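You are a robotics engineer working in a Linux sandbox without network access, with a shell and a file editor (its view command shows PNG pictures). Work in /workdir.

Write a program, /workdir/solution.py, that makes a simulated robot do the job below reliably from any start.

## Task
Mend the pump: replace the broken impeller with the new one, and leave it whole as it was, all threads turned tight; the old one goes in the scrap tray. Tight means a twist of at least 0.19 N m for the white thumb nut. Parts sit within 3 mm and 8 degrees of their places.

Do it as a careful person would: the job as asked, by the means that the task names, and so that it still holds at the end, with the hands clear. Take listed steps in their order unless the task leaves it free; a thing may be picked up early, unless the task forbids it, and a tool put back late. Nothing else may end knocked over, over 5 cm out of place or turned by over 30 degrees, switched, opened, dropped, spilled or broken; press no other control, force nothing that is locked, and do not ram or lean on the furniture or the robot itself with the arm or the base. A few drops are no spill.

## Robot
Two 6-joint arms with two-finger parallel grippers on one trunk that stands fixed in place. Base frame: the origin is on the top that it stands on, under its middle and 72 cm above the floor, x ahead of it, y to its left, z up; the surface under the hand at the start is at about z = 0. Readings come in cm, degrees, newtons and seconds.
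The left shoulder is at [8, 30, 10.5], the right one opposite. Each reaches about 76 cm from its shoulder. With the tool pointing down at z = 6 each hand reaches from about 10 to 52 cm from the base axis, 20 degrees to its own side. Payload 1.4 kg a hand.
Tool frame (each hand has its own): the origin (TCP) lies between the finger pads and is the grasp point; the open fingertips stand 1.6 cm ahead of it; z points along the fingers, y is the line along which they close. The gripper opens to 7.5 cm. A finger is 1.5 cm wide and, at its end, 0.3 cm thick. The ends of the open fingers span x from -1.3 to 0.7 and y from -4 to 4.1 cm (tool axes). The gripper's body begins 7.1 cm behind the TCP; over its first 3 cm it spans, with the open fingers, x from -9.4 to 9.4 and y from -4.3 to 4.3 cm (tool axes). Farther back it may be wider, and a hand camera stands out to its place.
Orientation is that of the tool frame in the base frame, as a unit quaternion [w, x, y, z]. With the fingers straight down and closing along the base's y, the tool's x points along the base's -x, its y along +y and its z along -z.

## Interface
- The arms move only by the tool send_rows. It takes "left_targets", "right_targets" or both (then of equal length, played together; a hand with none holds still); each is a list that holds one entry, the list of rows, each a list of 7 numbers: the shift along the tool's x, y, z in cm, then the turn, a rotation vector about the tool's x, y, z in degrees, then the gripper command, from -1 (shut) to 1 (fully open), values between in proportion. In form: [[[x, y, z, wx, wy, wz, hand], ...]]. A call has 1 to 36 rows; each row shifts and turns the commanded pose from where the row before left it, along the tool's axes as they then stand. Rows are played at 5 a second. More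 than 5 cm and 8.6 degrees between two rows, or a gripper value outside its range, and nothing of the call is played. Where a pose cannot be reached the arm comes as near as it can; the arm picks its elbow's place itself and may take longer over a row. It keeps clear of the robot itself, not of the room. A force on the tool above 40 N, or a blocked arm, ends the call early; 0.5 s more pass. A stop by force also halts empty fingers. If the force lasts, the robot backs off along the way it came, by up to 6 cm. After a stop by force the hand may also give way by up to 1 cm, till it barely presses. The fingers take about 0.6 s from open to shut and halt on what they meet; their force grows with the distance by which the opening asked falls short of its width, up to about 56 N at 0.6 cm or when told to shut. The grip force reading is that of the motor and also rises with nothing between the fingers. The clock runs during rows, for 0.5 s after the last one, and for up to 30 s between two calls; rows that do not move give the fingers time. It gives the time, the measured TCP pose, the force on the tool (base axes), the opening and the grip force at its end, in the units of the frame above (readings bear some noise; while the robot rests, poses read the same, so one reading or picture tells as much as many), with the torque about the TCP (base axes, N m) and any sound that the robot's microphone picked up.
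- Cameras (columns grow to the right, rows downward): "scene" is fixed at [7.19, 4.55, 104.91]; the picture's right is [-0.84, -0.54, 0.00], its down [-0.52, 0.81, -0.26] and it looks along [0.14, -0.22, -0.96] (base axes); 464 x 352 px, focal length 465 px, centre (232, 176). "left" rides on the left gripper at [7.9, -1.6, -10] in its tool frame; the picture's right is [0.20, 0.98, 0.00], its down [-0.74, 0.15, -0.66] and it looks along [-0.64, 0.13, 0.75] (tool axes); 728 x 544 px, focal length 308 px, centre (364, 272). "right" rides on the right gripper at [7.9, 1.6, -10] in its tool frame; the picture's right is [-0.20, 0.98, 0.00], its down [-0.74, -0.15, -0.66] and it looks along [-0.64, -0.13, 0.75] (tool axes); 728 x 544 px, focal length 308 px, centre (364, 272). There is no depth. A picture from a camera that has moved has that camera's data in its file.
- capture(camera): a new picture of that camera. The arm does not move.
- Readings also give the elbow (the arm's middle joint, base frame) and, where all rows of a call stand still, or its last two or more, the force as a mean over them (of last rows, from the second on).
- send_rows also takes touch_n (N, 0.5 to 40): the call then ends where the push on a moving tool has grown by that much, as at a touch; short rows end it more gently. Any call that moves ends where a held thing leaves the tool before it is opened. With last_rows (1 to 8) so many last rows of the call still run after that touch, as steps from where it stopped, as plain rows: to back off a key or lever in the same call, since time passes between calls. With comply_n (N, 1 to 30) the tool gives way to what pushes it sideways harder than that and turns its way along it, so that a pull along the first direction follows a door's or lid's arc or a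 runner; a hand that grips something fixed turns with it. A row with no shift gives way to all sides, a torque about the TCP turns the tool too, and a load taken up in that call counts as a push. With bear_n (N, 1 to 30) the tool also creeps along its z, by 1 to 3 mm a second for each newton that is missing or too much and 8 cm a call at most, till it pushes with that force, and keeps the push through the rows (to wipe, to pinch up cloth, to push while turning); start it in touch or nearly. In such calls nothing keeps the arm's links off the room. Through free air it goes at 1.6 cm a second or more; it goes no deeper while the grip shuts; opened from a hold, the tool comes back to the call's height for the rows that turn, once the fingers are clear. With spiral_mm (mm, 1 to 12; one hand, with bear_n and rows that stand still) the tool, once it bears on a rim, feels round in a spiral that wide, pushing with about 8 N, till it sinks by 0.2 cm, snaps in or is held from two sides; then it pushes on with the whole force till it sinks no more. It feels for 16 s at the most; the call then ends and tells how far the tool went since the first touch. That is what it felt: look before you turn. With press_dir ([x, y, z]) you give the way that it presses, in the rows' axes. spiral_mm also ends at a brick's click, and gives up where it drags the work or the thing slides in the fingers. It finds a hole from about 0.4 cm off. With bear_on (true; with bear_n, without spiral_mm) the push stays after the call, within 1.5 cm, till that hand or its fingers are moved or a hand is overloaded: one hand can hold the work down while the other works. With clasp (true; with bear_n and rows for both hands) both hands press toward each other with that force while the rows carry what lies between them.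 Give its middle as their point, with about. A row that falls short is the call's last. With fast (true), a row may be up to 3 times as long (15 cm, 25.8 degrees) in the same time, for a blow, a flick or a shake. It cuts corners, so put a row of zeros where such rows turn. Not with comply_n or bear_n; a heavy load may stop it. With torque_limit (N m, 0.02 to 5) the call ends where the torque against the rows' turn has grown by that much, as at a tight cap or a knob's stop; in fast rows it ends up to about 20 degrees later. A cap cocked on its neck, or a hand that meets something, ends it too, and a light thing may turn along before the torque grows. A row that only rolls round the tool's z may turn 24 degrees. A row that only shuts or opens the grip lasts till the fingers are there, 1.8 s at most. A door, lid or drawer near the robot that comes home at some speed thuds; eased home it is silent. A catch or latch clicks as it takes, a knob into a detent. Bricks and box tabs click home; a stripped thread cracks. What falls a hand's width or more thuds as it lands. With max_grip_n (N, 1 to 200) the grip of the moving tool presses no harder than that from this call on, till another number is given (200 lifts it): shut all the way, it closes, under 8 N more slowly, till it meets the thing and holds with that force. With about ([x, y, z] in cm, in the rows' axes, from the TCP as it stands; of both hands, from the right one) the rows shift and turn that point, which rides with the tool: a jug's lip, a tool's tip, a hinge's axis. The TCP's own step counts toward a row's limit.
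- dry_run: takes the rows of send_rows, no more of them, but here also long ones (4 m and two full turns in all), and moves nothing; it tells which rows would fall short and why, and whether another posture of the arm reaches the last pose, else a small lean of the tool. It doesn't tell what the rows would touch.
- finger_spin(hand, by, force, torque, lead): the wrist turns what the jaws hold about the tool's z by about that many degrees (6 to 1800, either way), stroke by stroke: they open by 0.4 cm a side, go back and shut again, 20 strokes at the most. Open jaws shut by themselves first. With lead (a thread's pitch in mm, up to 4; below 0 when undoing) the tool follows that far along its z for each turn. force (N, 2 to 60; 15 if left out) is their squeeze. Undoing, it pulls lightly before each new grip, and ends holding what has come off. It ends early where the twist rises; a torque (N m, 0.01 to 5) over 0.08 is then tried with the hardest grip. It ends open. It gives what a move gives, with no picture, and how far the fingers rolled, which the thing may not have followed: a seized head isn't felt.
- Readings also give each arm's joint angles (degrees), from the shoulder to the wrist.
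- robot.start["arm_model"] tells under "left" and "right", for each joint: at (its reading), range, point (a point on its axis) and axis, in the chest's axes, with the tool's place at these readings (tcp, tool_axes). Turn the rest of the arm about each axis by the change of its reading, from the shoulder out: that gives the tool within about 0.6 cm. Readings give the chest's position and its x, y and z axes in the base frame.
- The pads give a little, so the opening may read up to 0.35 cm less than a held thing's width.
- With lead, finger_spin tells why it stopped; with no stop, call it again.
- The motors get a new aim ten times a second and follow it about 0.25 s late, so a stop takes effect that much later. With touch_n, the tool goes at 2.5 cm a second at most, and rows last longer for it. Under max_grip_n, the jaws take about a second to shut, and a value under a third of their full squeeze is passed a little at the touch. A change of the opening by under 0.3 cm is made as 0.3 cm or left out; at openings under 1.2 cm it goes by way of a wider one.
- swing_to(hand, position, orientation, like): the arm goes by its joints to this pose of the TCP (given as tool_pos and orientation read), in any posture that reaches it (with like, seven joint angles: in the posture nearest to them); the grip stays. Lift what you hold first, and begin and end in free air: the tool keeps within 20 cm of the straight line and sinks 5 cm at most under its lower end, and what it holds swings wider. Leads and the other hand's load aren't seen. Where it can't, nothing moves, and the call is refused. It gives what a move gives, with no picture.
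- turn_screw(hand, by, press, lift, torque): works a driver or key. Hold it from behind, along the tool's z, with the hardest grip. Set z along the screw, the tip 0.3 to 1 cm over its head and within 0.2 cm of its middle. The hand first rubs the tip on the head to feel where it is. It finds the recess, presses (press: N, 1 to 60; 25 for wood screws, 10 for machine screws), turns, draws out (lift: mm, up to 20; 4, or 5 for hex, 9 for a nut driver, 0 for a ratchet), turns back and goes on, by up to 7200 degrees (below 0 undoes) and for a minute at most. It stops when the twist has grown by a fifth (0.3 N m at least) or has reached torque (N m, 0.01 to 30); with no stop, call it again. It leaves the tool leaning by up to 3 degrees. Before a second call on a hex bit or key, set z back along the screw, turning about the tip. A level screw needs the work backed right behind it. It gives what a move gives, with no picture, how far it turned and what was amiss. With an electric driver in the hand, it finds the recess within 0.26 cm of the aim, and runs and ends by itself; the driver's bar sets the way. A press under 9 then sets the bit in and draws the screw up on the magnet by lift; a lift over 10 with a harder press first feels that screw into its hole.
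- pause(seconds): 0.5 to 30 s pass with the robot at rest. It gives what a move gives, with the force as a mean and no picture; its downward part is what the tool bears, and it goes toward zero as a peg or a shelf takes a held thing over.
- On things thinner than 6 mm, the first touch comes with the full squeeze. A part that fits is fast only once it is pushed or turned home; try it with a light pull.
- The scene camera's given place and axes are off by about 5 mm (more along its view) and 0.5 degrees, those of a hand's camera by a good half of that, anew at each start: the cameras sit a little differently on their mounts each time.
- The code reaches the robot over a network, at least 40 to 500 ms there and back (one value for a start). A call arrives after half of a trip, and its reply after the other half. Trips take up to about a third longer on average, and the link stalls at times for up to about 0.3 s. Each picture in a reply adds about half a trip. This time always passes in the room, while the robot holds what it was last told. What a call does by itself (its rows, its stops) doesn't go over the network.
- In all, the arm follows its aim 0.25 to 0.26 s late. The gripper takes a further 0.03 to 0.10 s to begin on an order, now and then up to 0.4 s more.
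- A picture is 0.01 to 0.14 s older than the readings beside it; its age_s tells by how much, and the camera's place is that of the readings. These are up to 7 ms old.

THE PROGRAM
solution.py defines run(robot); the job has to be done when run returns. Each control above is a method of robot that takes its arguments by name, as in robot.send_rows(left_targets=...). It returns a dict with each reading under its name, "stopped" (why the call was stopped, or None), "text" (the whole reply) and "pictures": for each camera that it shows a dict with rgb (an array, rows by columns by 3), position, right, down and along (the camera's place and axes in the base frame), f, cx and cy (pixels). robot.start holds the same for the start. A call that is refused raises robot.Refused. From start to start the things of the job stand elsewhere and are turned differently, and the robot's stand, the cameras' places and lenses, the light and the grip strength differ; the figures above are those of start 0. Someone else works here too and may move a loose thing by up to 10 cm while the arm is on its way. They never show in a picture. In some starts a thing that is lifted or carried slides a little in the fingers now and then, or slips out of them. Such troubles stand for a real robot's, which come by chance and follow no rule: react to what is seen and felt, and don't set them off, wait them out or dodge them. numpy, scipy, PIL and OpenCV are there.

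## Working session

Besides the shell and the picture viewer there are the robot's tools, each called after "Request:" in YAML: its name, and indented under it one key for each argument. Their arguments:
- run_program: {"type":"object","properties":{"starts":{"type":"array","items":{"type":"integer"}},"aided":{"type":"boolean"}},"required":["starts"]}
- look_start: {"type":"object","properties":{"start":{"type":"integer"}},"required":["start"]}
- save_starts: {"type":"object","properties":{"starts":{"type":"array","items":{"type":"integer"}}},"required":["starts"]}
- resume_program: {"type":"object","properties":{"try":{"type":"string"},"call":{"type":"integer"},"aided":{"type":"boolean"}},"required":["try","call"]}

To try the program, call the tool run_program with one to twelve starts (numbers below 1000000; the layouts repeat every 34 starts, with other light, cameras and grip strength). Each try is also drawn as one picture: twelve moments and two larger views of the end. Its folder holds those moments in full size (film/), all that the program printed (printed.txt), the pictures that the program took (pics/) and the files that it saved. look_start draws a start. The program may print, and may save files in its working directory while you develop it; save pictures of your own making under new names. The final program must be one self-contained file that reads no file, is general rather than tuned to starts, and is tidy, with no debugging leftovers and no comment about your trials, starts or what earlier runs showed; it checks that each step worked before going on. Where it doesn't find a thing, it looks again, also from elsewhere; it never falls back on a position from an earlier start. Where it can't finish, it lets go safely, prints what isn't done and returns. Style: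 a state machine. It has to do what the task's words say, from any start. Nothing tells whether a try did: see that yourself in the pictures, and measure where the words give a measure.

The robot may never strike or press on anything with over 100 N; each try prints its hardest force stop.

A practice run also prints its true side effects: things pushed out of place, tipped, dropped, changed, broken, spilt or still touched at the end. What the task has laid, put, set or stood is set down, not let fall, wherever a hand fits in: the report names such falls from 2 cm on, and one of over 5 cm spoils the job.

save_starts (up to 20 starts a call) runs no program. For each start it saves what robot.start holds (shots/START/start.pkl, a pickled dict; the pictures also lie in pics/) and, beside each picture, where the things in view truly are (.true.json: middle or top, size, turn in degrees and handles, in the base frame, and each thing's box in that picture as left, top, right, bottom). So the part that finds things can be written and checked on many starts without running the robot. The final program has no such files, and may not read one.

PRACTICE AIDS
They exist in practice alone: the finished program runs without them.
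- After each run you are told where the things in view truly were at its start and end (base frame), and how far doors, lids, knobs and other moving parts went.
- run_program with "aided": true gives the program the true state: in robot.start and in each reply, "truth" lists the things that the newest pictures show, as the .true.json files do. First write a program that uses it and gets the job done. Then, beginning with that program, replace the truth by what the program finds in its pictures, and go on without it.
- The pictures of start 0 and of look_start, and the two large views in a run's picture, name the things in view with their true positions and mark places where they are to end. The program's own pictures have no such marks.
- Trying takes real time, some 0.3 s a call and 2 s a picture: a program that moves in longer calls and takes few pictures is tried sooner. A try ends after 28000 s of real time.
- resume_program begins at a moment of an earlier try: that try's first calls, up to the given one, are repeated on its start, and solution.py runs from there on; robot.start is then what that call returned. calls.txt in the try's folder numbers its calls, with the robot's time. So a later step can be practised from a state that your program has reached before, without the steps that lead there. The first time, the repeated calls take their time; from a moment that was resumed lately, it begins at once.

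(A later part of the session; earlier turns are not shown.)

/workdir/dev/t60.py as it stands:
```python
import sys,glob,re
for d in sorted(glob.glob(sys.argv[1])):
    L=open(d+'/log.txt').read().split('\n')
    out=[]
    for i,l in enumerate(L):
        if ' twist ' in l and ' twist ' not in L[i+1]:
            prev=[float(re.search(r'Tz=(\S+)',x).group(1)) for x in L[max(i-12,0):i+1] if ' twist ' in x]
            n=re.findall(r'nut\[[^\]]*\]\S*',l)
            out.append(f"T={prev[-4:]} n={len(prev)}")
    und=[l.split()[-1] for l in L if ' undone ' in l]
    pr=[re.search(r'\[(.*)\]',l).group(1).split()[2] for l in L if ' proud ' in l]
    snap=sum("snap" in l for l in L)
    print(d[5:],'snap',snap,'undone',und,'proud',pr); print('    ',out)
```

```bash
cd /workdir && python3 dev/t60.py 'runs/037_start*' | cut -c1-260; grep -n "== \|TRACE\|Trouble\|aside\|off by\|holding\|drawn\|near" runs/037_start1020/log.txt | sed -n 1,90p | cut -c1-220
```

```text
037_start1020 snap 1 undone ['0', '0', '9'] proud ['-0.', '-0.01', '0.01', '-0.01', '-0.06', '0.']
     ['T=[0.42] n=1', 'T=[0.39, 0.47] n=2', 'T=[0.4, 0.44] n=2']
037_start1021 snap 1 undone ['0', '7', '0'] proud ['0.14', '0.06', '0.01', '0.01', '0.01', '0.07']
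     ['T=[0.44] n=1', 'T=[0.44] n=1', 'T=[0.41] n=1']
037_start1023 snap 1 undone ['0', '0', '10'] proud ['0.04', '0.02', '0.01', '-0.02', '-0.', '-0.02']
     ['T=[0.43] n=1', 'T=[0.36, 0.39, 0.43] n=3', 'T=[0.4, 0.4, 0.49] n=3']
037_start1026 snap 1 undone ['0', '0', '0'] proud ['-0.02', '0.', '0.', '0.01', '0.01', '0.02']
     ['T=[0.48] n=1', 'T=[0.36, 0.39, 0.46] n=3', 'T=[0.42] n=1']
037_start1028 snap 1 undone ['0', '0', '0'] proud ['0.01', '-0.01', '-0.02', '-0.02', '-0.03', '-0.02']
     ['T=[0.4, 0.34, 0.4, 0.47] n=5', 'T=[0.34, 0.42] n=2', 'T=[0.46] n=1']
037_start1029 snap 1 undone ['0', '0', '0'] proud ['0.01', '-0.01', '0.01', '-0.07', '0.02', '0.01']
     ['T=[0.41] n=1', 'T=[0.46] n=1', 'T=[0.38, 0.42] n=2']
037_start1031 snap 1 undone ['0', '0', '0'] proud ['0.1', '0.01', '-0.', '0.02', '-0.02', '0.01']
     ['T=[0.38, 0.41] n=2', 'T=[0.41] n=1', 'T=[0.33, 0.39, 0.39, 0.45] n=4']
037_start1033 snap 1 undone ['0', '12', '0'] proud ['0.03', '0.02', '0.', '-0.01', '-0.01', '0.01']
     ['T=[0.4, 0.46] n=2', 'T=[0.43] n=1', 'T=[0.43] n=1']
037_start1037 snap 1 undone ['0', '0', '0'] proud ['0.09', '0.02', '-0.01', '-0.08', '-0.05', '-0.03']
     ['T=[0.4, 0.46] n=2', 'T=[0.41] n=1', 'T=[0.36, 0.46] n=2']
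037_start1042 snap 1 undone ['0', '0', '0'] proud ['0.05', '0.02', '-0.01', '0.02', '0.01', '0.03']
     ['T=[0.38, 0.47] n=2', 'T=[0.44] n=1', 'T=[0.44] n=1']
037_start1046 snap 1 undone ['0', '0', '0'] proud ['-0.02', '-0.01', '-0.', '0.03', '0.07', '-0.05']
     ['T=[0.41] n=1', 'T=[0.3, 0.41] n=2', 'T=[0.43] n=1']
037_start1052 snap 1 undone ['0', '0', '0'] proud ['-0.03', '0.', '-0.01', '0.03', '0.04', '-0.01']
     ['T=[0.39, 0.48] n=2', 'T=[0.4, 0.43] n=2', 'T=[0.41] n=1']
1:== survey #0 t=0.0
16:== get_ready #3 t=9.2
21:== put_in_order #13 t=31.5
22:== fetch_spare #13 t=31.5
28:== take_off_nut #13 t=31.5
51:== take_off_nut #46 t=150.2
78:== take_off_nut #84 t=276.6
102:== take_off_nut #118 t=397.8
103:== take_off_cover #118 t=397.8
107:  #127 t=414.6 drawn (22.00 -15.65 9.88 | -0.2 -0.4 42.3) lag=[-0.02 -0.03  0.18] F=[-0.6 -0.7 -2.7] Tz=-0.05 gap=3.32   | 
114:== take_off_cap #135 t=431.4
118:  #144 t=448.1 drawn (21.55 -15.98 10.12 | -0.4 0.6 42.3) lag=[0.28 0.17 0.53] F=[ -1.7  -2.5 -19.5] Tz=0.0 gap=1.54   | 
119:  #145 t=449.4 drawn (21.44 -16.10 10.25 | -0.7 1.0 42.3) lag=[0.39 0.28 0.55] F=[ -3.2  -1.8 -19.8] Tz=0.06 gap=1.54   | 
120:  #149 see aside 0.86 n=207 (19.14 -17.97 4.14 | -6.0 1.9 -34.0) | 
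121:  #149   off by [-2.38 -1.33  3.96 -5.94  2.03  2.35]
122:  #151 see near 0.88 n=199 (18.76 -18.08 3.79 | -6.6 2.6 -34.5) | 
123:  #151   off by [-0.28 -0.02 -0.37 -0.68  0.67 -0.54]
124:  #153 holding (array([ 0.03, -0.15, -0.07, -0.78,  0.19,  0.65]), array([-0.02,  0.03,  0.16]), array([ 0.5, -0.2,  2.8]))
125:  #154 t=473.3 drawn (21.16 -16.13 10.07 | -0.1 1.5 42.2) lag=[0.03 0.03 0.58] F=[ -1.    0.  -15.3] Tz=-0.05 gap=1.54   | 
126:  #155 t=474.7 drawn (21.02 -16.28 10.18 | -0.4 1.7 42.1) lag=[0.17 0.17 0.63] F=[ -2.4  -1.7 -18.5] Tz=-0.03 gap=1.54   | 
127:  #156 t=476.1 drawn (20.91 -16.41 10.28 | -0.8 2.1 42.1) lag=[0.28 0.3  0.67] F=[ -3.   -1.2 -19.2] Tz=-0.01 gap=1.54   | 
128:  #157 t=477.4 drawn (20.88 -16.48 10.38 | -0.9 2.3 42.1) lag=[0.3  0.38 0.72] F=[ -2.7  -2.2 -19.8] Tz=0.0 gap=1.54   | 
129:  #158 t=478.8 drawn (20.85 -16.51 10.56 | -1.1 2.4 42.1) lag=[0.33 0.41 0.7 ] F=[ -2.8  -1.9 -22. ] Tz=0.0 gap=1.54   | 
131:== back_off #163 t=492.2
132:== put_in_order #165 t=495.1
133:== take_off_cap #165 t=495.1
138:  #176 t=512.8 drawn (20.07 -16.59 10.03 | -0.0 0.2 42.0) lag=[0.14 0.1  0.58] F=[ -1.3  -2.  -19. ] Tz=0.02 gap=1.54   | 
139:  #177 t=514.1 drawn (19.90 -16.78 10.17 | -0.5 0.7 41.8) lag=[0.32 0.29 0.59] F=[ -1.2  -1.6 -19.1] Tz=0.0 gap=1.54   | 
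140:  #181 see aside 0.83 n=243 (16.12 -19.67 3.57 | -7.0 3.7 -29.6) | 
141:  #181   off by [-3.56 -2.19  3.41 -6.9   3.84  2.14]
142:  #183 see near 0.81 n=221 (15.91 -19.25 2.68 | -7.2 4.5 -29.8) | 
143:  #183   off by [-0.1   0.45 -0.91 -0.26  0.75 -0.22]
144:  #185 holding (array([ 0.19,  0.27, -0.06,  0.21,  0.24,  0.81]), array([0.21, 0.08, 0.26]), array([-0.7,  0.2,  2.3]))
145:  #186 holding (array([ 0.01,  0.17, -0.01, -1.11,  0.02,  0.37]), array([ 0.03, -0.01,  0.17]), array([-0.5,  1.5,  5. ]))
146:  #187 holding (array([-0.04,  0.06, -0.05, -2.67, -0.45,  0.  ]), array([-0.04,  0.03,  0.08]), array([ 0.1, -0.3,  4.1]))
147:  #188 holding (array([ 0.03, -0.03,  0.02, -4.22, -0.44, -0.58]), array([ 0.03, -0.  , -0.03]), array([-1.9,  3.6,  7.6]))
148:  #189 holding (array([-0.01, -0.07, -0.03, -5.72, -0.38, -0.49]), array([-0.03,  0.04, -0.06]), array([-1.3,  3.9,  8.3]))
149:  #190 holding (array([ 0.14, -0.15, -0.08, -7.38, -0.08, -0.54]), array([ 0.08,  0.15, -0.14]), array([-3.5,  7.3, 10.1]))
150:  #191 holding (array([ 0.15, -0.17, -0.05, -8.94, -0.  , -0.64]), array([ 0.1 ,  0.12, -0.17]), array([-2.6,  4.8, 11.2]))
152:== back_off #195 t=515.9
153:  #196 t=557.7 drawn (19.29 -17.15 10.12 | -1.2 1.7 42.1) lag=[0.4  0.37 0.51] F=[ -1.4  -2.9 -18.9] Tz=0.02 gap=1.54  {'hardest press of base, trunk or arm so far': '33 N', 'stops so far': 1} | 
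154:== put_in_order #199 t=564.1
155:== take_off_cap #199 t=564.1
161:  #212 t=585.1 drawn (19.24 -17.30 10.16 | -0.3 0.3 43.9) lag=[0.02 0.01 0.56] F=[ -0.9  -2.5 -19.2] Tz=0.0 gap=1.54  {'hardest press of base, trunk or arm so far': '33 N', 'stops so far': 1} | 
162:  #213 t=586.5 drawn (19.22 -17.40 10.28 | -0.5 0.6 43.8) lag=[0.04 0.11 0.6 ] F=[ -1.3   0.1 -18.8] Tz=-0.04 gap=1.54  {'hardest press of base, trunk or arm so far': '33 N', 'stops so far': 1} | 
163:  #214 t=587.9 drawn (19.20 -17.48 10.37 | -0.5 0.7 43.8) lag=[0.06 0.19 0.65] F=[ -1.8  -0.8 -19.6] Tz=-0.06 gap=1.54  {'hardest press of base, trunk or arm so far': '33 N', 'stops so far': 1} | 
164:  #218 see aside 0.47 n=230 (14.44 -21.43 3.37 | -4.1 2.4 -27.3) | 
165:  #218   off by [-4.44 -3.57  3.29 -4.1   2.4   0.64]
167:== back_off #221 t=589.8
168:  #222 t=619.9 drawn (18.91 -17.35 10.22 | -0.3 1.5 44.2) lag=[-0.04  0.04  0.5 ] F=[ -1.5  -1.4 -19.6] Tz=-0.02 gap=1.54  {'hardest press of base, trunk or arm so far': '33 N', 'stops so far': 1} | 
169:  #223 t=621.3 drawn (18.84 -17.41 10.29 | -0.4 1.7 44.2) lag=[0.03 0.1  0.58] F=[ -0.9   0.2 -21. ] Tz=-0.03 gap=1.54  {'hardest press of base, trunk or arm so far': '33 N', 'stops so far': 1} | 
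170:  #224 t=622.7 drawn (18.73 -17.45 10.45 | -0.6 1.8 44.4) lag=[0.13 0.14 0.56] F=[ -1.   -1.5 -20. ] Tz=-0.02 gap=1.54  {'hardest press of base, trunk or arm so far': '33 N', 'stops so far': 1} | 
171:== put_in_order #227 t=629.8
172:== take_off_cap #227 t=629.8
176:  #236 t=643.4 drawn (18.55 -17.40 10.12 | 0.1 0.0 43.9) lag=[-0.06  0.03  0.56] F=[ -1.1  -0.8 -19.3] Tz=-0.02 gap=1.54  {'hardest press of base, trunk or arm so far': '33 N', 'stops so far': 1} | 
177:  #237 t=644.7 drawn (18.42 -17.47 10.22 | -0.2 0.4 44.1) lag=[0.07 0.09 0.6 ] F=[ -0.3  -0.5 -20.3] Tz=-0.09 gap=1.54  {'hardest press of base, trunk or arm so far': '33 N', 'stops so far': 1} | 
178:  #238 t=646.1 drawn (18.36 -17.56 10.37 | -0.4 0.6 44.1) lag=[0.12 0.18 0.61] F=[ -2.2  -1.7 -20.7] Tz=-0.04 gap=1.54  {'hardest press of base, trunk or arm so far': '33 N', 'stops so far': 1} | 
179:  #242 see aside 0.50 n=239 (15.64 -18.05 4.85 | 8.8 -5.6 -29.3) | 
180:  #242   off by [-3.56 -1.89  4.67  8.77 -5.52  0.1 ]
182:== back_off #245 t=648.0
183:  #246 t=676.6 drawn (18.15 -17.43 10.14 | 0.1 1.1 44.4) lag=[-0.05  0.01  0.5 ] F=[ -2.3   0.5 -19.2] Tz=0.04 gap=1.54  {'hardest press of base, trunk or arm so far': '33 N', 'stops so far': 1} | 
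184:  #247 t=678.0 drawn (18.15 -17.49 10.25 | 0.1 1.2 44.5) lag=[-0.05  0.08  0.54] F=[ -2.1  -0.8 -20.3] Tz=0.0 gap=1.54  {'hardest press of base, trunk or arm so far': '33 N', 'stops so far': 1} | 
185:  #248 t=679.3 drawn (18.03 -17.58 10.35 | -0.3 1.5 44.4) lag=[0.07 0.16 0.59] F=[ -1.6  -0.8 -20.2] Tz=-0.01 gap=1.54  {'hardest press of base, trunk or arm so far': '33 N', 'stops so far': 1} | 
186:== put_in_order #251 t=686.0
187:== take_off_cap #251 t=686.0
191:  #259 t=698.8 drawn (17.71 -17.47 10.16 | -0.0 0.6 45.5) lag=[ 0.   -0.02  0.61] F=[ -2.2  -1.7 -18.8] Tz=-0.02 gap=1.54  {'hardest press of base, trunk or arm so far': '33 N', 'stops so far': 1} | 
192:  #260 t=700.2 drawn (17.73 -17.47 10.30 | -0.2 0.6 45.6) lag=[-0.01 -0.02  0.62] F=[ -1.6  -1.5 -20.3] Tz=-0.04 gap=1.52  {'hardest press of base, trunk or arm so far': '33 N', 'stops so far': 1} | 
193:  #261 t=701.5 drawn (17.72 -17.46 10.49 | -0.2 0.6 45.5) lag=[-0.   -0.04  0.58] F=[ -2.3  -0.5 -21.7] Tz=-0.07 gap=1.52  {'hardest press of base, trunk or arm so far': '33 N', 'stops so far': 1} | 
194:  #265 see aside 0.52 n=238 (14.93 -17.89 4.91 | 8.6 -6.6 -31.2) | 
195:  #265   off by [-3.6  -1.66  4.72  8.38 -6.68  2.29]
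198:== back_off #270 t=703.5
199:  #271 t=735.4 drawn (17.39 -17.33 10.31 | 0.4 1.8 45.8) lag=[ 0.09 -0.04  0.48] F=[ -0.8  -3.  -20.8] Tz=-0.01 gap=1.52  {'hardest press of base, trunk or arm so far': '33 N', 'stops so far': 1} | 
200:  #272 t=736.8 drawn (17.37 -17.33 10.44 | 0.3 1.8 45.8) lag=[ 0.11 -0.04  0.5 ] F=[ -0.5  -2.3 -20.5] Tz=0.0 gap=1.52  {'hardest press of base, trunk or arm so far': '33 N', 'stops so far': 1} | 
201:== put_in_order #275 t=742.6
202:== take_off_cap #275 t=742.6
206:  #284 t=756.6 drawn (17.13 -17.14 10.20 | 0.3 0.7 47.1) lag=[ 0.1  -0.08  0.4 ] F=[ -1.   -0.3 -20.1] Tz=-0.02 gap=1.54  {'hardest press of base, trunk or arm so far': '33 N', 'stops so far': 1} | 
207:  #285 t=758.0 drawn (17.08 -17.22 10.27 | 0.1 0.9 47.1) lag=[0.16 0.   0.48] F=[ -0.8  -1.3 -19.7] Tz=0.01 gap=1.54  {'hardest press of base, trunk or arm so far': '33 N', 'stops so far': 1} | 
208:  #289 see aside 0.47 n=238 (12.49 -20.77 3.51 | -4.3 2.2 -33.7) | 
209:  #289   off by [-4.39 -2.96  3.47 -4.34  2.22  0.58]
211:== back_off #292 t=759.7
212:  #293 t=789.7 drawn (16.99 -17.06 10.17 | 0.2 1.7 47.3) lag=[-0.05  0.08  0.44] F=[ -1.6  -0.9 -19.9] Tz=-0.06 gap=1.54  {'hardest press of base, trunk or arm so far': '33 N', 'stops so far': 1} | 
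213:  #294 t=791.1 drawn (16.90 -17.03 10.28 | 0.3 1.8 47.6) lag=[0.04 0.05 0.49] F=[ -0.7  -1.3 -19.6] Tz=-0.01 gap=1.54  {'hardest press of base, trunk or arm so far': '33 N', 'stops so far': 1} | 
214:== put_in_order #297 t=797.1
215:== take_off_cap #297 t=797.1
219:  #306 t=810.9 drawn (16.61 -16.87 10.24 | -0.1 0.8 48.9) lag=[ 0.12 -0.07  0.41] F=[ -1.1  -1.8 -21. ] Tz=-0.02 gap=1.54  {'hardest press of base, trunk or arm so far': '33 N', 'stops so far': 1} | 
220:  #307 t=812.3 drawn (16.56 -16.86 10.38 | -0.2 0.9 48.9) lag=[ 0.17 -0.08  0.41] F=[ -0.9  -0.7 -20.6] Tz=-0.02 gap=1.54  {'hardest press of base, trunk or arm so far': '33 N', 'stops so far': 1} | 
221:  #311 see aside 0.88 n=231 (12.78 -19.32 3.81 | -6.0 2.9 -32.7) | 
222:  #311   off by [-3.5  -1.66  3.71 -5.96  3.01  1.87]
223:  #313 see near 0.72 n=221 (12.39 -18.65 3.07 | -6.1 4.2 -32.8) | 
224:  #313   off by [-0.21  0.68 -0.75 -0.13  1.28 -0.22]
```

View /workdir/runs/037_start1020/film.png

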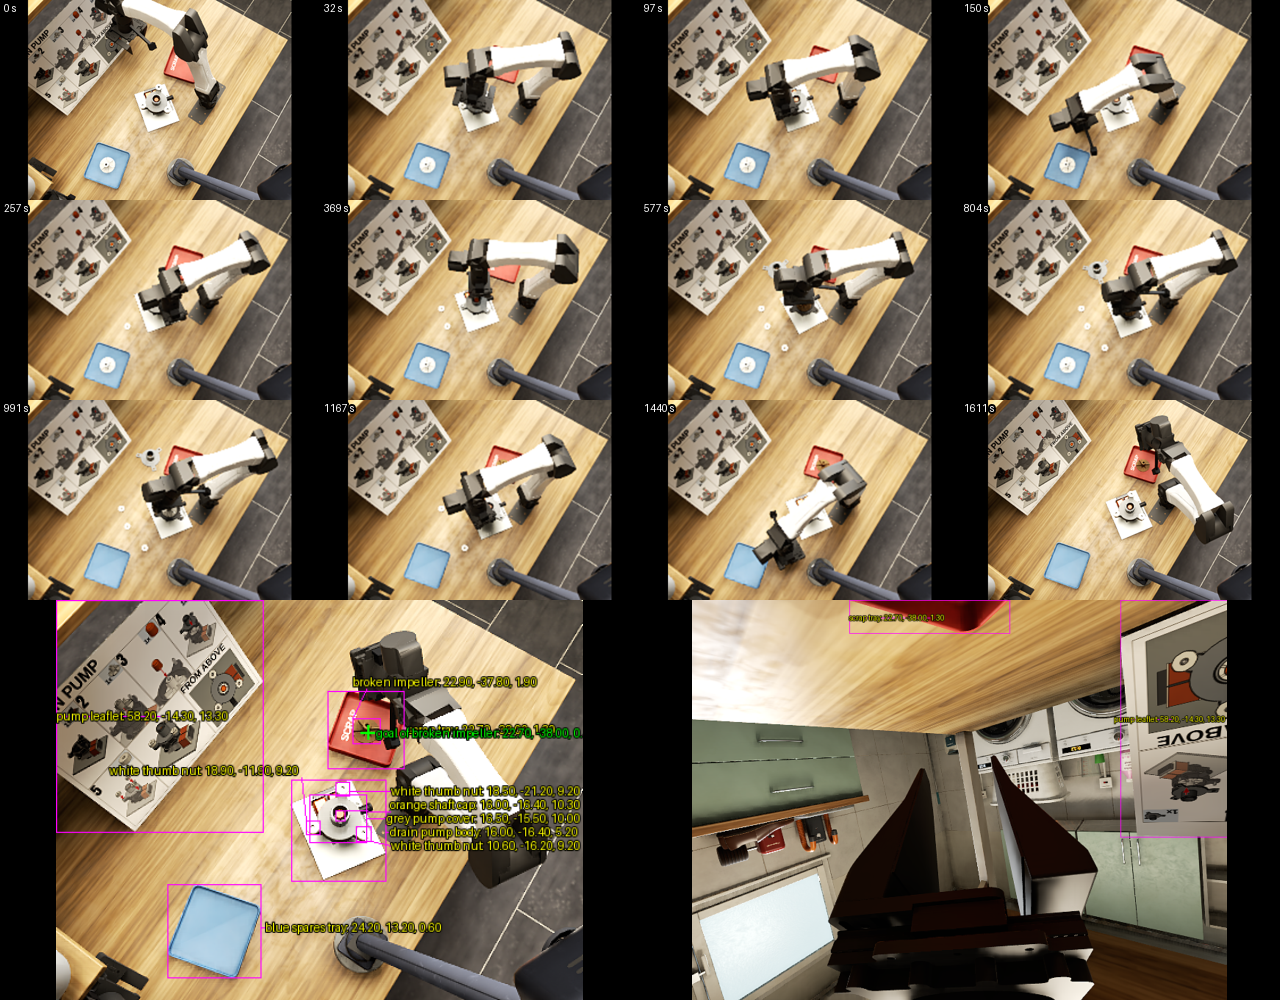

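```bash
cd /workdir && for d in runs/029* runs/032* runs/033* runs/034* runs/037*; do if grep -q "aside" $d/log.txt; then echo "$d $(grep -c 'see aside' $d/log.txt)"; grep -E "aside|off by|holding|TRACE|near" $d/log.txt | awk '/holding/{h++; last=$0; next} {if(h){print "      holding x" h, substr(last, index(last,"array([")+0); h=0}; print}END{if(h)print "      holding x" h, last}' | cut -c1-200 | head -14; fi; done
```

```text
runs/029_start415 6
  #139 see aside 0.39 n=249 (28.86 -18.16 2.69 | -1.6 -2.2 -122.4) | 
  #139   off by [-1.51 -3.67  2.65 -1.64 -2.14  2.63]
  #157 see aside 0.55 n=238 (28.35 -16.33 3.28 | -2.2 -1.8 -124.7) | body[29.0,-14.9,5.2]y-125t0 cap[29.0,-14.9,10.3]y-131t0 bro[29.0,-15.0,8.0]y-125t0
  #157   off by [-1.55 -1.43  3.25 -2.25 -1.8   0.4 ]
      holding x8 array([-0.1 , -3.33, -1.54, -5.98,  0.12, -1.49]), array([1.9, 0.5, 7.7]))
  #185 see aside 0.69 n=233 (27.93 -16.89 3.26 | -3.5 -1.3 -125.2) | body[28.6,-15.3,5.2]y-125t0 cap[28.6,-15.3,10.3]y-132t0 bro[28.6,-15.4,8.0]y-125t0
  #185   off by [-1.47 -1.29  3.23 -3.46 -1.3  -0.04]
      holding x8 array([-0.52, -3.53, -1.81, -6.22, -0.38, -2.34]), array([ 2.4,  0.5, 10.6]))
  #211 see aside 0.37 n=241 (27.42 -19.40 2.84 | -1.9 -2.5 -119.2) | 
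  #211   off by [-1.84 -3.68  2.81 -1.98 -2.47  4.17]
  #229 see aside 0.73 n=238 (26.99 -17.63 3.34 | -3.6 -1.4 -123.0) | body[27.6,-16.1,5.2]y-123t0 cap[27.6,-16.1,10.3]y-132t1 bro[27.5,-16.1,8.0]y-123t0
  #229   off by [-1.39 -1.16  3.31 -3.64 -1.37  0.53]
      holding x7 array([-0.11, -1.69, -1.46, -7.75, -0.17, -0.53]), array([-0.4, -0.7,  8.5]))
  #259 see aside 0.33 n=240 (26.09 -20.03 2.85 | -1.1 -1.0 -125.4) | 
runs/029_start420 1
  #173 see aside 0.86 n=223 (32.35 -14.68 0.30 | 0.4 -0.2 -111.9) | body[32.0,-14.6,5.2]y-112t0 cap[32.0,-14.7,10.3]y-113t0 bro[32.0,-14.7,8.0]y-112t0
  #173   off by [-0.23 -0.17  0.24  0.35 -0.24  1.25]
      holding x8   #182 holding (array([ -0.04,  -1.25,  -1.01, -10.48,  -0.13,   0.55]), array([ 6. , -4.8,  8.4]))
runs/029_start426 1
  #176 see aside 0.79 n=242 (32.53 -6.93 0.12 | -0.6 -2.2 -48.3) | body[32.0,-6.5,5.2]y-48t0 cap[32.0,-6.5,10.3]y-53t0 bro[32.0,-6.5,8.0]y-48t0
  #176   off by [-0.57 -0.82 -0.03 -0.61 -2.2   2.34]
      holding x6   #183 holding (array([ 0.02,  0.91, -0.7 ,  7.53,  0.73,  4.54]), array([ -1.8, -14.9,  15.4]))
runs/029_start430 1
  #179 see aside 0.89 n=226 (17.99 -3.54 0.27 | 0.0 0.8 -56.3) | body[18.1,-3.3,5.2]y-56t0 cap[18.1,-3.3,10.3]y-53t1 bro[18.1,-3.3,8.0]y-56t0
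  #179   off by [-0.54 -0.54  0.12  0.03  0.78  2.12]
      holding x5   #185 holding (array([-0.04,  0.73,  0.02,  7.39,  2.73,  2.74]), array([ -5.4, -15.9,  14.3]))
runs/029_start431 1
  #171 see aside 0.85 n=227 (21.18 -10.33 0.63 | -1.1 2.8 -37.7) | body[21.6,-9.9,5.2]y-38t0 cap[21.7,-9.9,10.3]y-45t0 bro[21.6,-10.0,8.0]y-38t0
  #171   off by [-0.84 -0.67  0.53 -0.99  2.84  4.56]
      holding x8   #180 holding (array([-0.66,  1.05, -1.  , 11.08, -0.15,  2.47]), array([ -0.6, -11.1,  12.2]))
runs/029_start432 1
  #185 see aside 0.83 n=253 (30.52 -9.68 -0.21 | -1.6 -2.2 -99.8) | body[30.5,-9.1,5.2]y-99t0 cap[30.5,-9.1,10.3]y-100t1 bro[30.5,-9.1,8.0]y-99t0
  #185   off by [-0.73 -0.25 -0.3  -1.63 -2.18  0.56]
      holding x4   #190 holding (array([ 0.63,  0.4 , -0.46,  5.33,  3.07,  2.39]), array([ -1.2, -14.6,  16.6]))
runs/032_start415 1
  #144 see aside 0.76 n=241 (28.54 -16.13 3.28 | -3.3 -1.6 -124.2) | body[29.2,-14.6,5.2]y-124t0 cap[29.2,-14.6,10.3]y-130t0 bro[29.2,-14.6,8.0]y-124t0
  #144   off by [-1.69 -1.5   3.26 -3.33 -1.61  0.83]
  #146 see near 0.71 n=220 (28.35 -15.93 2.97 | -3.7 -1.3 -124.1) | body[29.2,-14.6,5.2]y-124t0 cap[29.3,-14.6,10.3]y-131t0 bro[29.2,-14.6,8.0]y-124t0
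  #146   off by [-0.14  0.24 -0.31 -0.34  0.37  0.08]
      holding x10   #157 holding (array([  0.08,  -1.06,   0.14, -11.83,   0.33,  -2.02]), array([ 0.01,  0.12, -1.06]), array([-7.2, 14.8, 14.4]))
runs/032_start471 1
  #211 see aside 0.70 n=240 (20.96 -5.68 -0.10 | -0.8 -0.6 -84.4) | body[21.2,-5.6,5.2]y-83t0 cap[21.2,-5.6,10.3]y-85t0 bro[21.2,-5.6,8.0]y-83t0
  #211   off by [-1.2  -0.69 -0.1  -0.76 -0.58 -0.42]
  #213 see near 0.75 n=200 (21.19 -5.83 -0.10 | -0.9 -1.0 -84.2) | body[21.2,-5.6,5.2]y-83t0 cap[21.2,-5.6,10.3]y-85t0 bro[21.2,-5.6,8.0]y-83t0
  #213   off by [ 0.18 -0.13 -0.   -0.1  -0.39  0.21]
      holding x4   #218 holding (array([-0.13,  0.17, -0.1 ,  3.51,  0.05,  1.59]), array([ 0.19,  0.08, -0.13]), array([-2.2,  0.9, 16. ]))
runs/033_start415 1
  #142 see aside 0.72 n=237 (28.93 -16.05 3.29 | -3.5 -1.5 -125.7) | body[29.5,-14.6,5.2]y-126t0 cap[29.4,-14.6,10.3]y-130t0 bro[29.5,-14.6,8.0]y-126t0
  #142   off by [-1.46 -1.3   3.3  -3.53 -1.48 -0.02]
  #144 see near 0.68 n=219 (28.64 -15.90 2.97 | -3.5 -1.4 -125.7) | body[29.5,-14.6,5.2]y-126t0 cap[29.4,-14.6,10.3]y-130t0 bro[29.5,-14.6,8.0]y-126t0
  #144   off by [-0.28  0.14 -0.32  0.02  0.07  0.09]
      holding x9   #154 holding (array([  0.06,  -0.93,   0.26, -10.29,   0.29,  -1.35]), array([ 0.06, -0.01, -0.96]), array([-4.8, 10.6, 12.5]))
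runs/033_start471 1
  #172 see aside 0.74 n=231 (21.07 -5.31 -0.16 | -0.6 -0.8 -83.7) | body[21.2,-5.3,5.2]y-82t0 cap[21.2,-5.3,10.3]y-87t0 bro[21.2,-5.3,8.0]y-82t0
  #172   off by [-1.01 -0.35 -0.2  -0.55 -0.78 -0.  ]
  #174 see near 0.84 n=209 (21.31 -5.46 -0.15 | -0.7 -1.1 -83.4) | body[21.2,-5.3,5.2]y-82t0 cap[21.2,-5.3,10.3]y-87t0 bro[21.2,-5.3,8.0]y-82t0
  #174   off by [ 0.2  -0.14  0.01 -0.11 -0.29  0.28]
      holding x6   #181 holding (array([ 0.06,  0.43,  0.03,  7.67,  1.42, -0.14]), array([ 0.02,  0.17, -0.4 ]), array([ 0.7,  0.3, 12.9]))
runs/034_start1032 1
  #170 see aside 0.88 n=227 (31.93 -14.86 0.43 | -0.2 -0.1 -110.2) | 
  #170   off by [-0.54 -0.29  0.34 -0.18 -0.09  1.65]
  #172 see near 0.87 n=224 (31.68 -14.91 0.25 | -0.0 -0.4 -110.2) | 
  #172   off by [-0.29 -0.08 -0.18  0.17 -0.27 -0.02]
      holding x9   #182 holding (array([  0.03,  -0.62,   0.15, -10.16,   0.88,   0.15]), array([ 0.01,  0.05, -0.64]), array([-7.5,  9.3, 12.8]))
runs/034_start1039 1
  #158 see aside 0.82 n=233 (21.05 -18.56 2.23 | -3.6 -0.7 -22.1) | 
  #158   off by [-1.68 -0.73  2.08 -3.63 -0.64  1.23]
  #160 see near 0.81 n=212 (21.09 -18.54 1.85 | -3.6 -0.2 -22.4) | 
  #160   off by [ 0.11  0.02 -0.38 -0.    0.49 -0.28]
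      holding x8   #169 holding (array([  0.03,  -0.51,   0.07, -10.06,  -0.13,  -0.4 ]), array([ 0.01,  0.06, -0.51]), array([-7.8, 12.4, 13.9]))
runs/034_start1047 1
  #167 see aside 0.76 n=238 (25.20 -8.80 1.39 | -1.8 -0.1 -40.7) | 
  #167   off by [-1.3  -0.84  1.27 -1.77 -0.04  2.58]
  #169 see near 0.71 n=212 (24.96 -8.88 1.22 | -2.6 0.1 -40.8) | 
  #169   off by [-0.21  0.04 -0.17 -0.87  0.21 -0.04]
      holding x9   #179 holding (array([ 0.13,  1.  ,  0.17,  9.89,  2.58, -1.38]), array([-0.19, -0.  , -1.01]), array([-7.3, 14.1, 21.2]))
runs/034_start1050 1
  #148 see aside 0.75 n=228 (29.89 18.65 0.55 | -0.0 0.2 -26.4) | 
  #148   off by [-0.57  0.31  0.52 -0.02  0.24  2.51]
  #150 see near 0.76 n=199 (29.68 18.76 0.55 | 0.1 -0.0 -26.3) | 
  #150   off by [-0.24  0.09 -0.    0.13 -0.25  0.08]
      holding x9   #160 holding (array([  0.13,  -0.43,   0.08, -10.65,   1.27,   0.68]), array([-0.13,  0.01, -0.43]), array([ -3.4, -11. ,  14.2]))
runs/037_start1020 7
  #149 see aside 0.86 n=207 (19.14 -17.97 4.14 | -6.0 1.9 -34.0) | 
  #149   off by [-2.38 -1.33  3.96 -5.94  2.03  2.35]
  #151 see near 0.88 n=199 (18.76 -18.08 3.79 | -6.6 2.6 -34.5) | 
  #151   off by [-0.28 -0.02 -0.37 -0.68  0.67 -0.54]
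      holding x1 array([ 0.03, -0.15, -0.07, -0.78,  0.19,  0.65]), array([-0.02,  0.03,  0.16]), array([ 0.5, -0.2,  2.8]))
  #181 see aside 0.83 n=243 (16.12 -19.67 3.57 | -7.0 3.7 -29.6) | 
  #181   off by [-3.56 -2.19  3.41 -6.9   3.84  2.14]
  #183 see near 0.81 n=221 (15.91 -19.25 2.68 | -7.2 4.5 -29.8) | 
  #183   off by [-0.1   0.45 -0.91 -0.26  0.75 -0.22]
      holding x7 array([ 0.15, -0.17, -0.05, -8.94, -0.  , -0.64]), array([ 0.1 ,  0.12, -0.17]), array([-2.6,  4.8, 11.2]))
  #218 see aside 0.47 n=230 (14.44 -21.43 3.37 | -4.1 2.4 -27.3) | 
  #218   off by [-4.44 -3.57  3.29 -4.1   2.4   0.64]
  #242 see aside 0.50 n=239 (15.64 -18.05 4.85 | 8.8 -5.6 -29.3) | 
  #242   off by [-3.56 -1.89  4.67  8.77 -5.52  0.1 ]
runs/037_start1028 1
  #156 see aside 0.78 n=209 (22.92 20.63 1.56 | 2.3 1.6 -24.3) | 
  #156   off by [-1.11  0.87  1.49  2.36  1.55  1.26]
  #158 see near 0.74 n=192 (22.58 20.35 1.61 | 2.5 2.1 -24.0) | 
  #158   off by [-0.27 -0.31  0.05  0.19  0.46  0.3 ]
      holding x8   #167 holding (array([ 0.15, -0.48, -0.02, -9.32,  2.69,  0.7 ]), array([-0.21, -0.09, -0.44]), array([-3. , -7.9, 13.2]))
runs/037_start1033 1
  #143 see aside 0.79 n=256 (26.33 -12.31 1.13 | -2.4 -1.8 -80.1) | 
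  #143   off by [-1.12 -0.28  1.06 -2.38 -1.79  0.84]
  #145 see near 0.78 n=211 (26.14 -12.39 1.26 | -2.7 -1.6 -80.4) | 
  #145   off by [-0.16 -0.03  0.12 -0.34  0.19 -0.32]
      holding x5   #151 holding (array([ 0.17, -0.07, -0.15,  5.21,  2.18,  2.76]), array([-0.16,  0.14,  0.1 ]), array([-1.4,  3. , 13.4]))
runs/037_start1052 1
  #173 see aside 0.63 n=197 (20.03 -10.71 0.24 | 0.9 -1.0 -146.1) | 
  #173   off by [ 1.09 -1.09  0.15  0.88 -1.04  1.29]
  #175 see near 0.59 n=221 (19.92 -10.90 0.18 | 0.0 -0.7 -146.5) | 
  #175   off by [-0.06 -0.07 -0.06 -0.85  0.33 -0.4 ]
      holding x10   #186 holding (array([  0.45,  -1.18,   0.3 , -10.76,  -0.7 ,   6.64]), array([ 0.07,  0.09, -1.29]), array([-5. , 14.5, 26.2]))
```

```bash
cd /workdir && cat src/e_bench.py | sed -n 1,301p
```

```text
# ---------------------------------------------------------------- the bench

class Part:
    """A loose part: its looks, how it is gripped and fitted, and where it is."""

    def __init__(self, name, outline, seat, radius, height, width, hold, entry, inside, period, yaws=(0,), tilts=(0,), warmth=0):
        self.name, self.outline = name, outline
        self.all_round = outline  # with the edges that show only when it has tipped over
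        self.rim = None           # where it is taken then, if not at its usual grip
        self.seat = seat      # its pose in the pump
        self.radius, self.height = radius, height
        self.width = width    # of the piece that the fingers grip
        self.hold = hold      # the height of the fingertips over its foot
        self.entry = entry    # how far over its seat it meets its stud or shaft,
        self.inside = inside  # and under which height it counts as on it
        self.period = period  # the turn after which it fits again
        self.yaws = yaws      # the turns at which it looks different
        self.tilts = tilts    # those at which it may come to rest after a fall
        self.warmth = warmth  # by how much its colour is warmer or colder than the table's, at the least
        self.small = radius < 2
        self.leeway = (1, 1, 0.05, 0.3, 0.3, 10) if self.small else (1, 1, 0.3, 1.5, 1.5, 5)  # for fits on a floor
        self.fitted = True
        self.missed = False   # the fingers or the camera did not find it there
        self.proud = 0.0      # how far it was seen to stand over its seat
        self.undone = 0.0     # how far a nut is turned off its seat
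        self.berth = None     # the spot on the table that is kept free for it
        self.place = None     # its pose while it lies on the bench
        self.lost = False     # it is not at that place, and has to be looked for
        self.fallen = False   # it may lie there any way up
        self.gripped = None   # its pose in the tool's axes as it was gripped,
        self.held = None      # and as it was last seen there
        self.misjudged = 0.0  # how much higher it sits in the fingers than pictures show
        self.tried = []       # the ways in which the hand has failed to get it

    @property
    def spot(self):
        return apply(self.place, self.outline.middle)[:2]

    @property
    def standing(self):
        return tilt_of(self.place) < 30

    @property
    def handle(self):
        """The height along its axis, and the width, at which the fingers take it as it lies."""
        return self.rim if self.rim and not self.standing else ((self.hold + self.height) / 2, self.width)

    @property
    def narrowest(self):
        return min(self.width, self.height)

    @property
    def bulk(self):
        return [(0, 0, self.radius, 0, 1.0), (0, 0, self.width / 2, 0, self.height)]

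    def outline_at(self, place):
        return self.outline if tilt_of(place) < 60 else self.all_round

    def lowest(self, place):
        return float(min(apply(place, self.outline.points)[:, 2].min(), place[2, 3]))

    def attitudes(self, tilt):
        """The poses in which it lies on a floor at this tilt, with its middle over the origin."""
        yaws = range(0, 360, 20 if self.small else 6) if 0 < tilt < 180 else yaw_of(self.place) + np.array(self.yaws)
        tipped = pose(turn=(0, tilt, 0)) @ upright(0, 0, 0, -30 if tilt else 0)  # between two lugs or vanes
        places = [turn @ tipped @ pose(-self.outline.middle) for turn in turned(yaws)]
        return [shifted(place, (0, 0, -self.lowest(place))) for place in places]

    def grasp(self, yaw, lift=0.0):
        """The tool pose at which it is gripped where it stands, or this far over that."""
        return self.place @ gripping(0, 0, self.hold + lift, yaw - yaw_of(self.place))


class Tray:
    """A square tray, known by its colour."""

    FLOOR = 0.4

    def __init__(self, name, height, coloured):
        self.name, self.height, self.coloured = name, height, coloured
        self.place = None

    def find(self, view):
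        """Look in a picture for a square of the tray's colour with bare table round it; whether it was found."""
        def cells(xs, ys):
            return np.stack(np.meshgrid(np.arange(*xs, 0.5), np.arange(*ys, 0.5), [0.7 * self.height]), -1)[:, :, 0]

        spots = cells((-2, 55), (-64, 64))
        red, blue = view.hues(spots).transpose(2, 0, 1)
        own = self.coloured(red, blue) & (np.linalg.norm(spots - view.eye, axis=2) < 1.8 * view.eye[2])
        evidence = np.where(own, 1.0, -1.0 * (red - blue > 0.4))
        matches = []
        for turn in turned(range(0, 90, 5)):
            beyond = outside_box(turn, cells((-12, 12.5), (-12, 12.5)), 7, 7)
            match = cv2.filter2D(evidence, -1, np.where(beyond < 0, 1.0, -1.0 * (beyond < 1.5))) / (beyond < 0).sum()
            matches.append((match.max(), shifted(turn, spots.reshape(-1, 3)[match.argmax()] * (1, 1, 0))))
        score, place = max(matches, key=lambda match: match[0])
        share = own[outside_box(place, spots, 7, 7) < 0].mean()
        log(self.name, (round(float(score), 2), round(float(share), 2), place))
        found = score > 0.58 and share > 0.38
        if found:
            self.place = place
        return found

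    def holds(self, part):
        """Whether the part lies on the tray's floor."""
        return outside_box(self.place, (*part.spot, 0), 4.2, 4.2) < 0 and not 10 < tilt_of(part.place) < 115


def is_red(red, blue):
    return (red > 0.28) & (red + blue > 0.2)


def is_blue(red, blue):
    return (blue > 0) & (blue - red > 0.13) & (red < -0.08)


class Bench:
    """What stands on the table, and the room that it leaves for a hand."""

    FIXTURES = [(0, 0, 2.2, 0, 100), (0, 0, 5, 0, 8), (6, -30, 7.5, 0, 14), (6, 30, 7.5, 0, 14)]  # the mast, the arms' feet

    def __init__(self):
        self.pump = self.leaflet = self.shelf = None
        self.scrap = Tray("scrap tray", 2.5, is_red)
        self.spares = Tray("spares tray", 1.2, is_blue)
        self.nuts = [Part(f"thumb nut {k + 1}", nut_outline(), upright(*stud, NUT_SEAT), radius=1.3, height=1.5,
                          width=2.4, hold=0.45, entry=0.8, inside=0.7, period=30, tilts=(0, 38, 90, 180), warmth=-0.3)
                     for k, stud in enumerate(STUDS)]
        self.cover = Part("cover", cover_outline(), upright(0, 0, COVER_SEAT), radius=6.4, height=4.2,
                          width=3.4, hold=1.3, entry=1.4, inside=1.1, period=360, yaws=range(-60, 60, 5),
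                          tilts=(0, 123), warmth=-0.4)
        self.cap = Part("cap", cap_outline(), upright(0, 0, CAP_SEAT), radius=0.9, height=1.5,
                        width=1.6, hold=0.3, entry=0.8, inside=0.5, period=360, tilts=(0, 90, 180), warmth=0.5)
        self.old, self.new = (Part(name, impeller_outline(vanes), upright(0, 0, IMPELLER_SEAT), radius=2.9, height=3.0,
                                   width=1.65, hold=1.6, entry=3.8, inside=3.5, period=60, yaws=yaws, tilts=(0, 131))
                              for name, vanes, yaws in (("old impeller", (), (0,)),
                                                        ("new impeller", range(30, 360, 60), range(-30, 30, 10))))
        self.cover.all_round = cover_outline(all_round=True)
        self.old.rim = self.new.rim = (0.3, 5.8)
        self.new.fitted = False
        self.parts = [*self.nuts, self.cover, self.cap, self.old, self.new]

    # ---- looks

    def pump_outline(self):
        shape = body_outline(not self.cover.fitted)
        for part in self.parts:
            if part.fitted:
                shape.join(part.outline, part.seat, edges=part is self.cover or part in self.nuts)
        return shape

    def find_pump(self, view):
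        """Look for the pump in a picture of the whole table; whether it was found."""
        fits = view.hunt(self.pump_outline(), grid((12, 44), (-32, 32), 8), 8, turned(range(0, 360, 10)),
                         (1, 1, 0.5, 0.7, 0.7, 4), 12)
        log("scene pump", [(round(fit.score, 2), f6(fit.place)) for fit in fits[:1]])
        expected = bool(fits) and self.pump is not None and norm((fits[0].place - self.pump)[:2, 3]) < 12
        found = bool(fits) and fits[0].score > (0.38 if expected else 0.55)
        if found:
            self.pump = upright(*fits[0].place[:2, 3], 0, yaw_of(fits[0].place))
        return found

    def find_leaflet(self, view):
        """Look for the leaflet that stands behind the pump; whether it was found."""
        spots = [] if self.pump is None else grid((38, 62), self.pump[1, 3] + np.array([-9, 9]), 6)
        fits = view.hunt(leaflet_outline(), spots, 6, turned(range(-24, 25, 3)), (1, 1, 0.3, 0.5, 0.5, 3), 8)
        log("scene leaflet", [(round(fit.score, 2), f6(fit.place)) for fit in fits[:1]])
        found = bool(fits) and fits[0].score > 0.5
        if found:
            self.leaflet = upright(*fits[0].place[:2, 3], 0, yaw_of(fits[0].place))
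        return found

    def hides(self, view, points):
        """Which of these points near the table lie behind the pump or the leaflet."""
        behind = self.off_leaflet(points) < -0.5
        points, eye = (apply(inv(self.pump), p) for p in (points, view.eye))
        return behind | behind_cylinders(points, eye, self.pump_outline().solids) & (points[:, 2] < 4.5)

    def colour_test(self, view, part):
        """A test of whether a picture shows the part's colour at a pose. Glare and shade may hide most of it."""
        table = np.array([s for s in grid((2, 50), (-56, 56), 4) if self.elbow_room(s[:2]) > 0.5])
        table = table[view.shows(table)]
        if not part.warmth or len(table) < 3:
            return lambda place: True
        plain = np.percentile(view.hues(table) @ (1, -1), 75)
        face = [view.camera[:3, :2] @ polar(share * min(part.radius, 2.5), angle)
                for share in (0.4, 0.7) for angle in range(0, 360, 20)]

        def test(place):
            warmer = view.hues(apply(place, part.outline.middle) + face) @ (1, -1) - plain
            return np.mean(warmer / part.warmth > 1) > 0.2

        return test

    def is_part(self, view, part, fit):
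        """Whether a fit is a good one of this part, rather than of another, of a drawing or of the table's grain."""
        outline, middle = part.outline_at(fit.place), apply(fit.place, part.outline.middle)
        alike = [p for p in self.parts if p is not part and not p.lost and p.radius > part.radius - 1]
        places = [(p, self.pump @ p.seat if p.fitted else p.place) for p in alike]
        if any(place is not None and norm(apply(place, p.outline.middle) - middle) < 1.5 for p, place in places):
            return False
        if fit.score < 0.55 or fit.count < 0.3 * len(part.outline.points) or view.filled(outline, fit.place) > 0.8:
            return False
        aloft = part.lowest(fit.place) > 2.5 and norm(middle[:2] - self.pump[:2, 3]) > 7
        if aloft or self.hides(view, [middle])[0] or view.crosswise(outline, fit.place) < 0.22:
            return False
        return self.colour_test(view, part)(fit.place)

    # ---- room

    def place_shelf(self):
        """A shelf overhangs the table to the left of the job's things; work out its near corner from them."""
        marks = ((self.leaflet, (-22.6, 36.5)), (self.spares.place, (0.7, 9.5)), (self.scrap.place, (1.5, 63.5)))
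        if self.spares.place is not None or self.scrap.place is not None:
            corners = [place[:2, 3] + step for place, step in marks if place is not None]
            self.shelf = np.array([*np.mean(corners, 0), 33.0])

    def shelf_room(self, spheres):
        return float((np.linalg.norm(np.maximum(self.shelf - spheres[:, :3], 0), axis=1) - spheres[:, 3]).min())

    def off_leaflet(self, points):
        """How far each point lies in front of the leaflet, or beside it."""
        x, y, z = apply(inv(self.leaflet), points).T
        return np.maximum(0.47 * z - 0.88 * x, np.abs(y) - 21)

    def headroom(self, tool, closely=False):
        """How far the hand's body stays from the table, the leaflet, the fixtures and the pump, roughly or closely."""
        points = apply(tool, HAND)
        pump = [(0, 0, 2.0, 0, 12.1), (0, 0, 6.8, 0, 10), (0, 0, 8.8, 0, 7.5)]
        if closely:
            studs = [(*stud, 1.3 if nut.fitted else 0.5, 0, 10 if nut.fitted else 9.4) for stud, nut in zip(STUDS, self.nuts)]
            pump = self.pump_outline().solids + OUTLET + studs
        gaps = clear_of(pump, apply(inv(self.pump), points)), clear_of(self.FIXTURES, points), self.off_leaflet(points) - 0.5
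        return float(min(np.min(gaps), points[:, 2].min()))

    def snags(self, points, gap):
        """How many of these points come nearer than gap to anything that stands on the table."""
        things = [(self.pump, self.pump_outline().solids + OUTLET), (np.eye(4), self.FIXTURES)]
        things += [(part.place, part.bulk) for part in self.parts if part.place is not None]
        gaps = [clear_of(solids, apply(inv(place), points)) for place, solids in things]
        for place, halves, top in ((self.pump, (8.4, 6.67), 0.75), (self.pump @ pose((2.2, 0, 0)), (5.2, 3), 5)):
            gaps.append(np.maximum(outside_box(place, points, *halves), points[:, 2] - top))  # base plate and motor
        for tray in (self.scrap, self.spares):
            gaps.append(np.maximum(np.abs(outside_box(tray.place, points, 6.8, 6.8)) - 0.5, points[:, 2] - tray.height))
        return int((np.min([*gaps, self.off_leaflet(points)], 0) < gap).sum())

    def elbow_room(self, spot, ignore=None):
        """How far a spot on the table lies from everything that stands there or is to lie there."""
        boxes = [(self.leaflet @ pose((10, 0, 0)), 11, 22), (self.pump, 8.5, 7.5), (self.scrap.place, 7, 7),
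                 (self.spares.place, 7, 7), (pose((6, -30, 0)), 6, 11), (pose((6, 30, 0)), 6, 11)]
        gaps = [norm(spot) - 6] + [outside_box(place, (*spot, 0), *halves) for place, *halves in boxes]
        for part in self.parts:
            taken = part.berth if part.place is None else part.spot
            if taken is not None and part is not ignore:
                gaps.append(norm(spot - taken) - part.radius)
        return float(min(gaps))

    def floor(self, spot):
        """The height of what a part lies on at this spot."""
        point = (*spot[:2], 0)
        in_pump = apply(inv(self.pump), point)[:2]
        if min(norm(in_pump - stud) for stud in STUDS) < 0.6:
            return NUT_SEAT + 0.6
        if norm(in_pump) < 4:
            return NUT_SEAT if self.cover.fitted else IMPELLER_SEAT + 0.7 * (self.old.fitted or self.new.fitted)
        if any(outside_box(tray.place, point, 6.7, 6.7) < 0 for tray in (self.scrap, self.spares)):
            return Tray.FLOOR
        return 0.75 if outside_box(self.pump, point, 8.4, 6.67) < 0 else 0.0

    def passing_height(self, spot):
        """The height at which fingertips, or the foot of what they hold, pass over a spot."""
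        return float(np.interp(norm(spot - self.pump[:2, 3]), (13, 19), (self.ceiling, 6.0)))

    @property
    def ceiling(self):
        return 13.5 if self.cover.fitted else 13.0


def clear_of(solids, points):
    """How far each point lies from the nearest of these upright cylinders (x, y, radius, low, high)."""
    x, y, z = points.T
    return np.min([np.max([np.hypot(x - a, y - b) - radius, low - z, z - high], 0)
                   for a, b, radius, low, high in solids], 0)


def apart(spheres, others):
    return float((cdist(spheres[:, :3], others[:, :3]) - spheres[:, 3:] - others[:, 3]).min(initial=99))


def outside_box(place, points, half_x, half_y):
    beyond = np.abs(apply(inv(place), points))[..., :2] - (half_x, half_y)
    return np.linalg.norm(np.maximum(beyond, 0), axis=-1) + np.minimum(beyond.max(-1), 0)


def levelled(place, height):
    """The upright pose with the same turn and the same point at this height."""
    x, y, z = apply(place, (0, 0, height))
    return upright(x, y, z - height, yaw_of(place))
```

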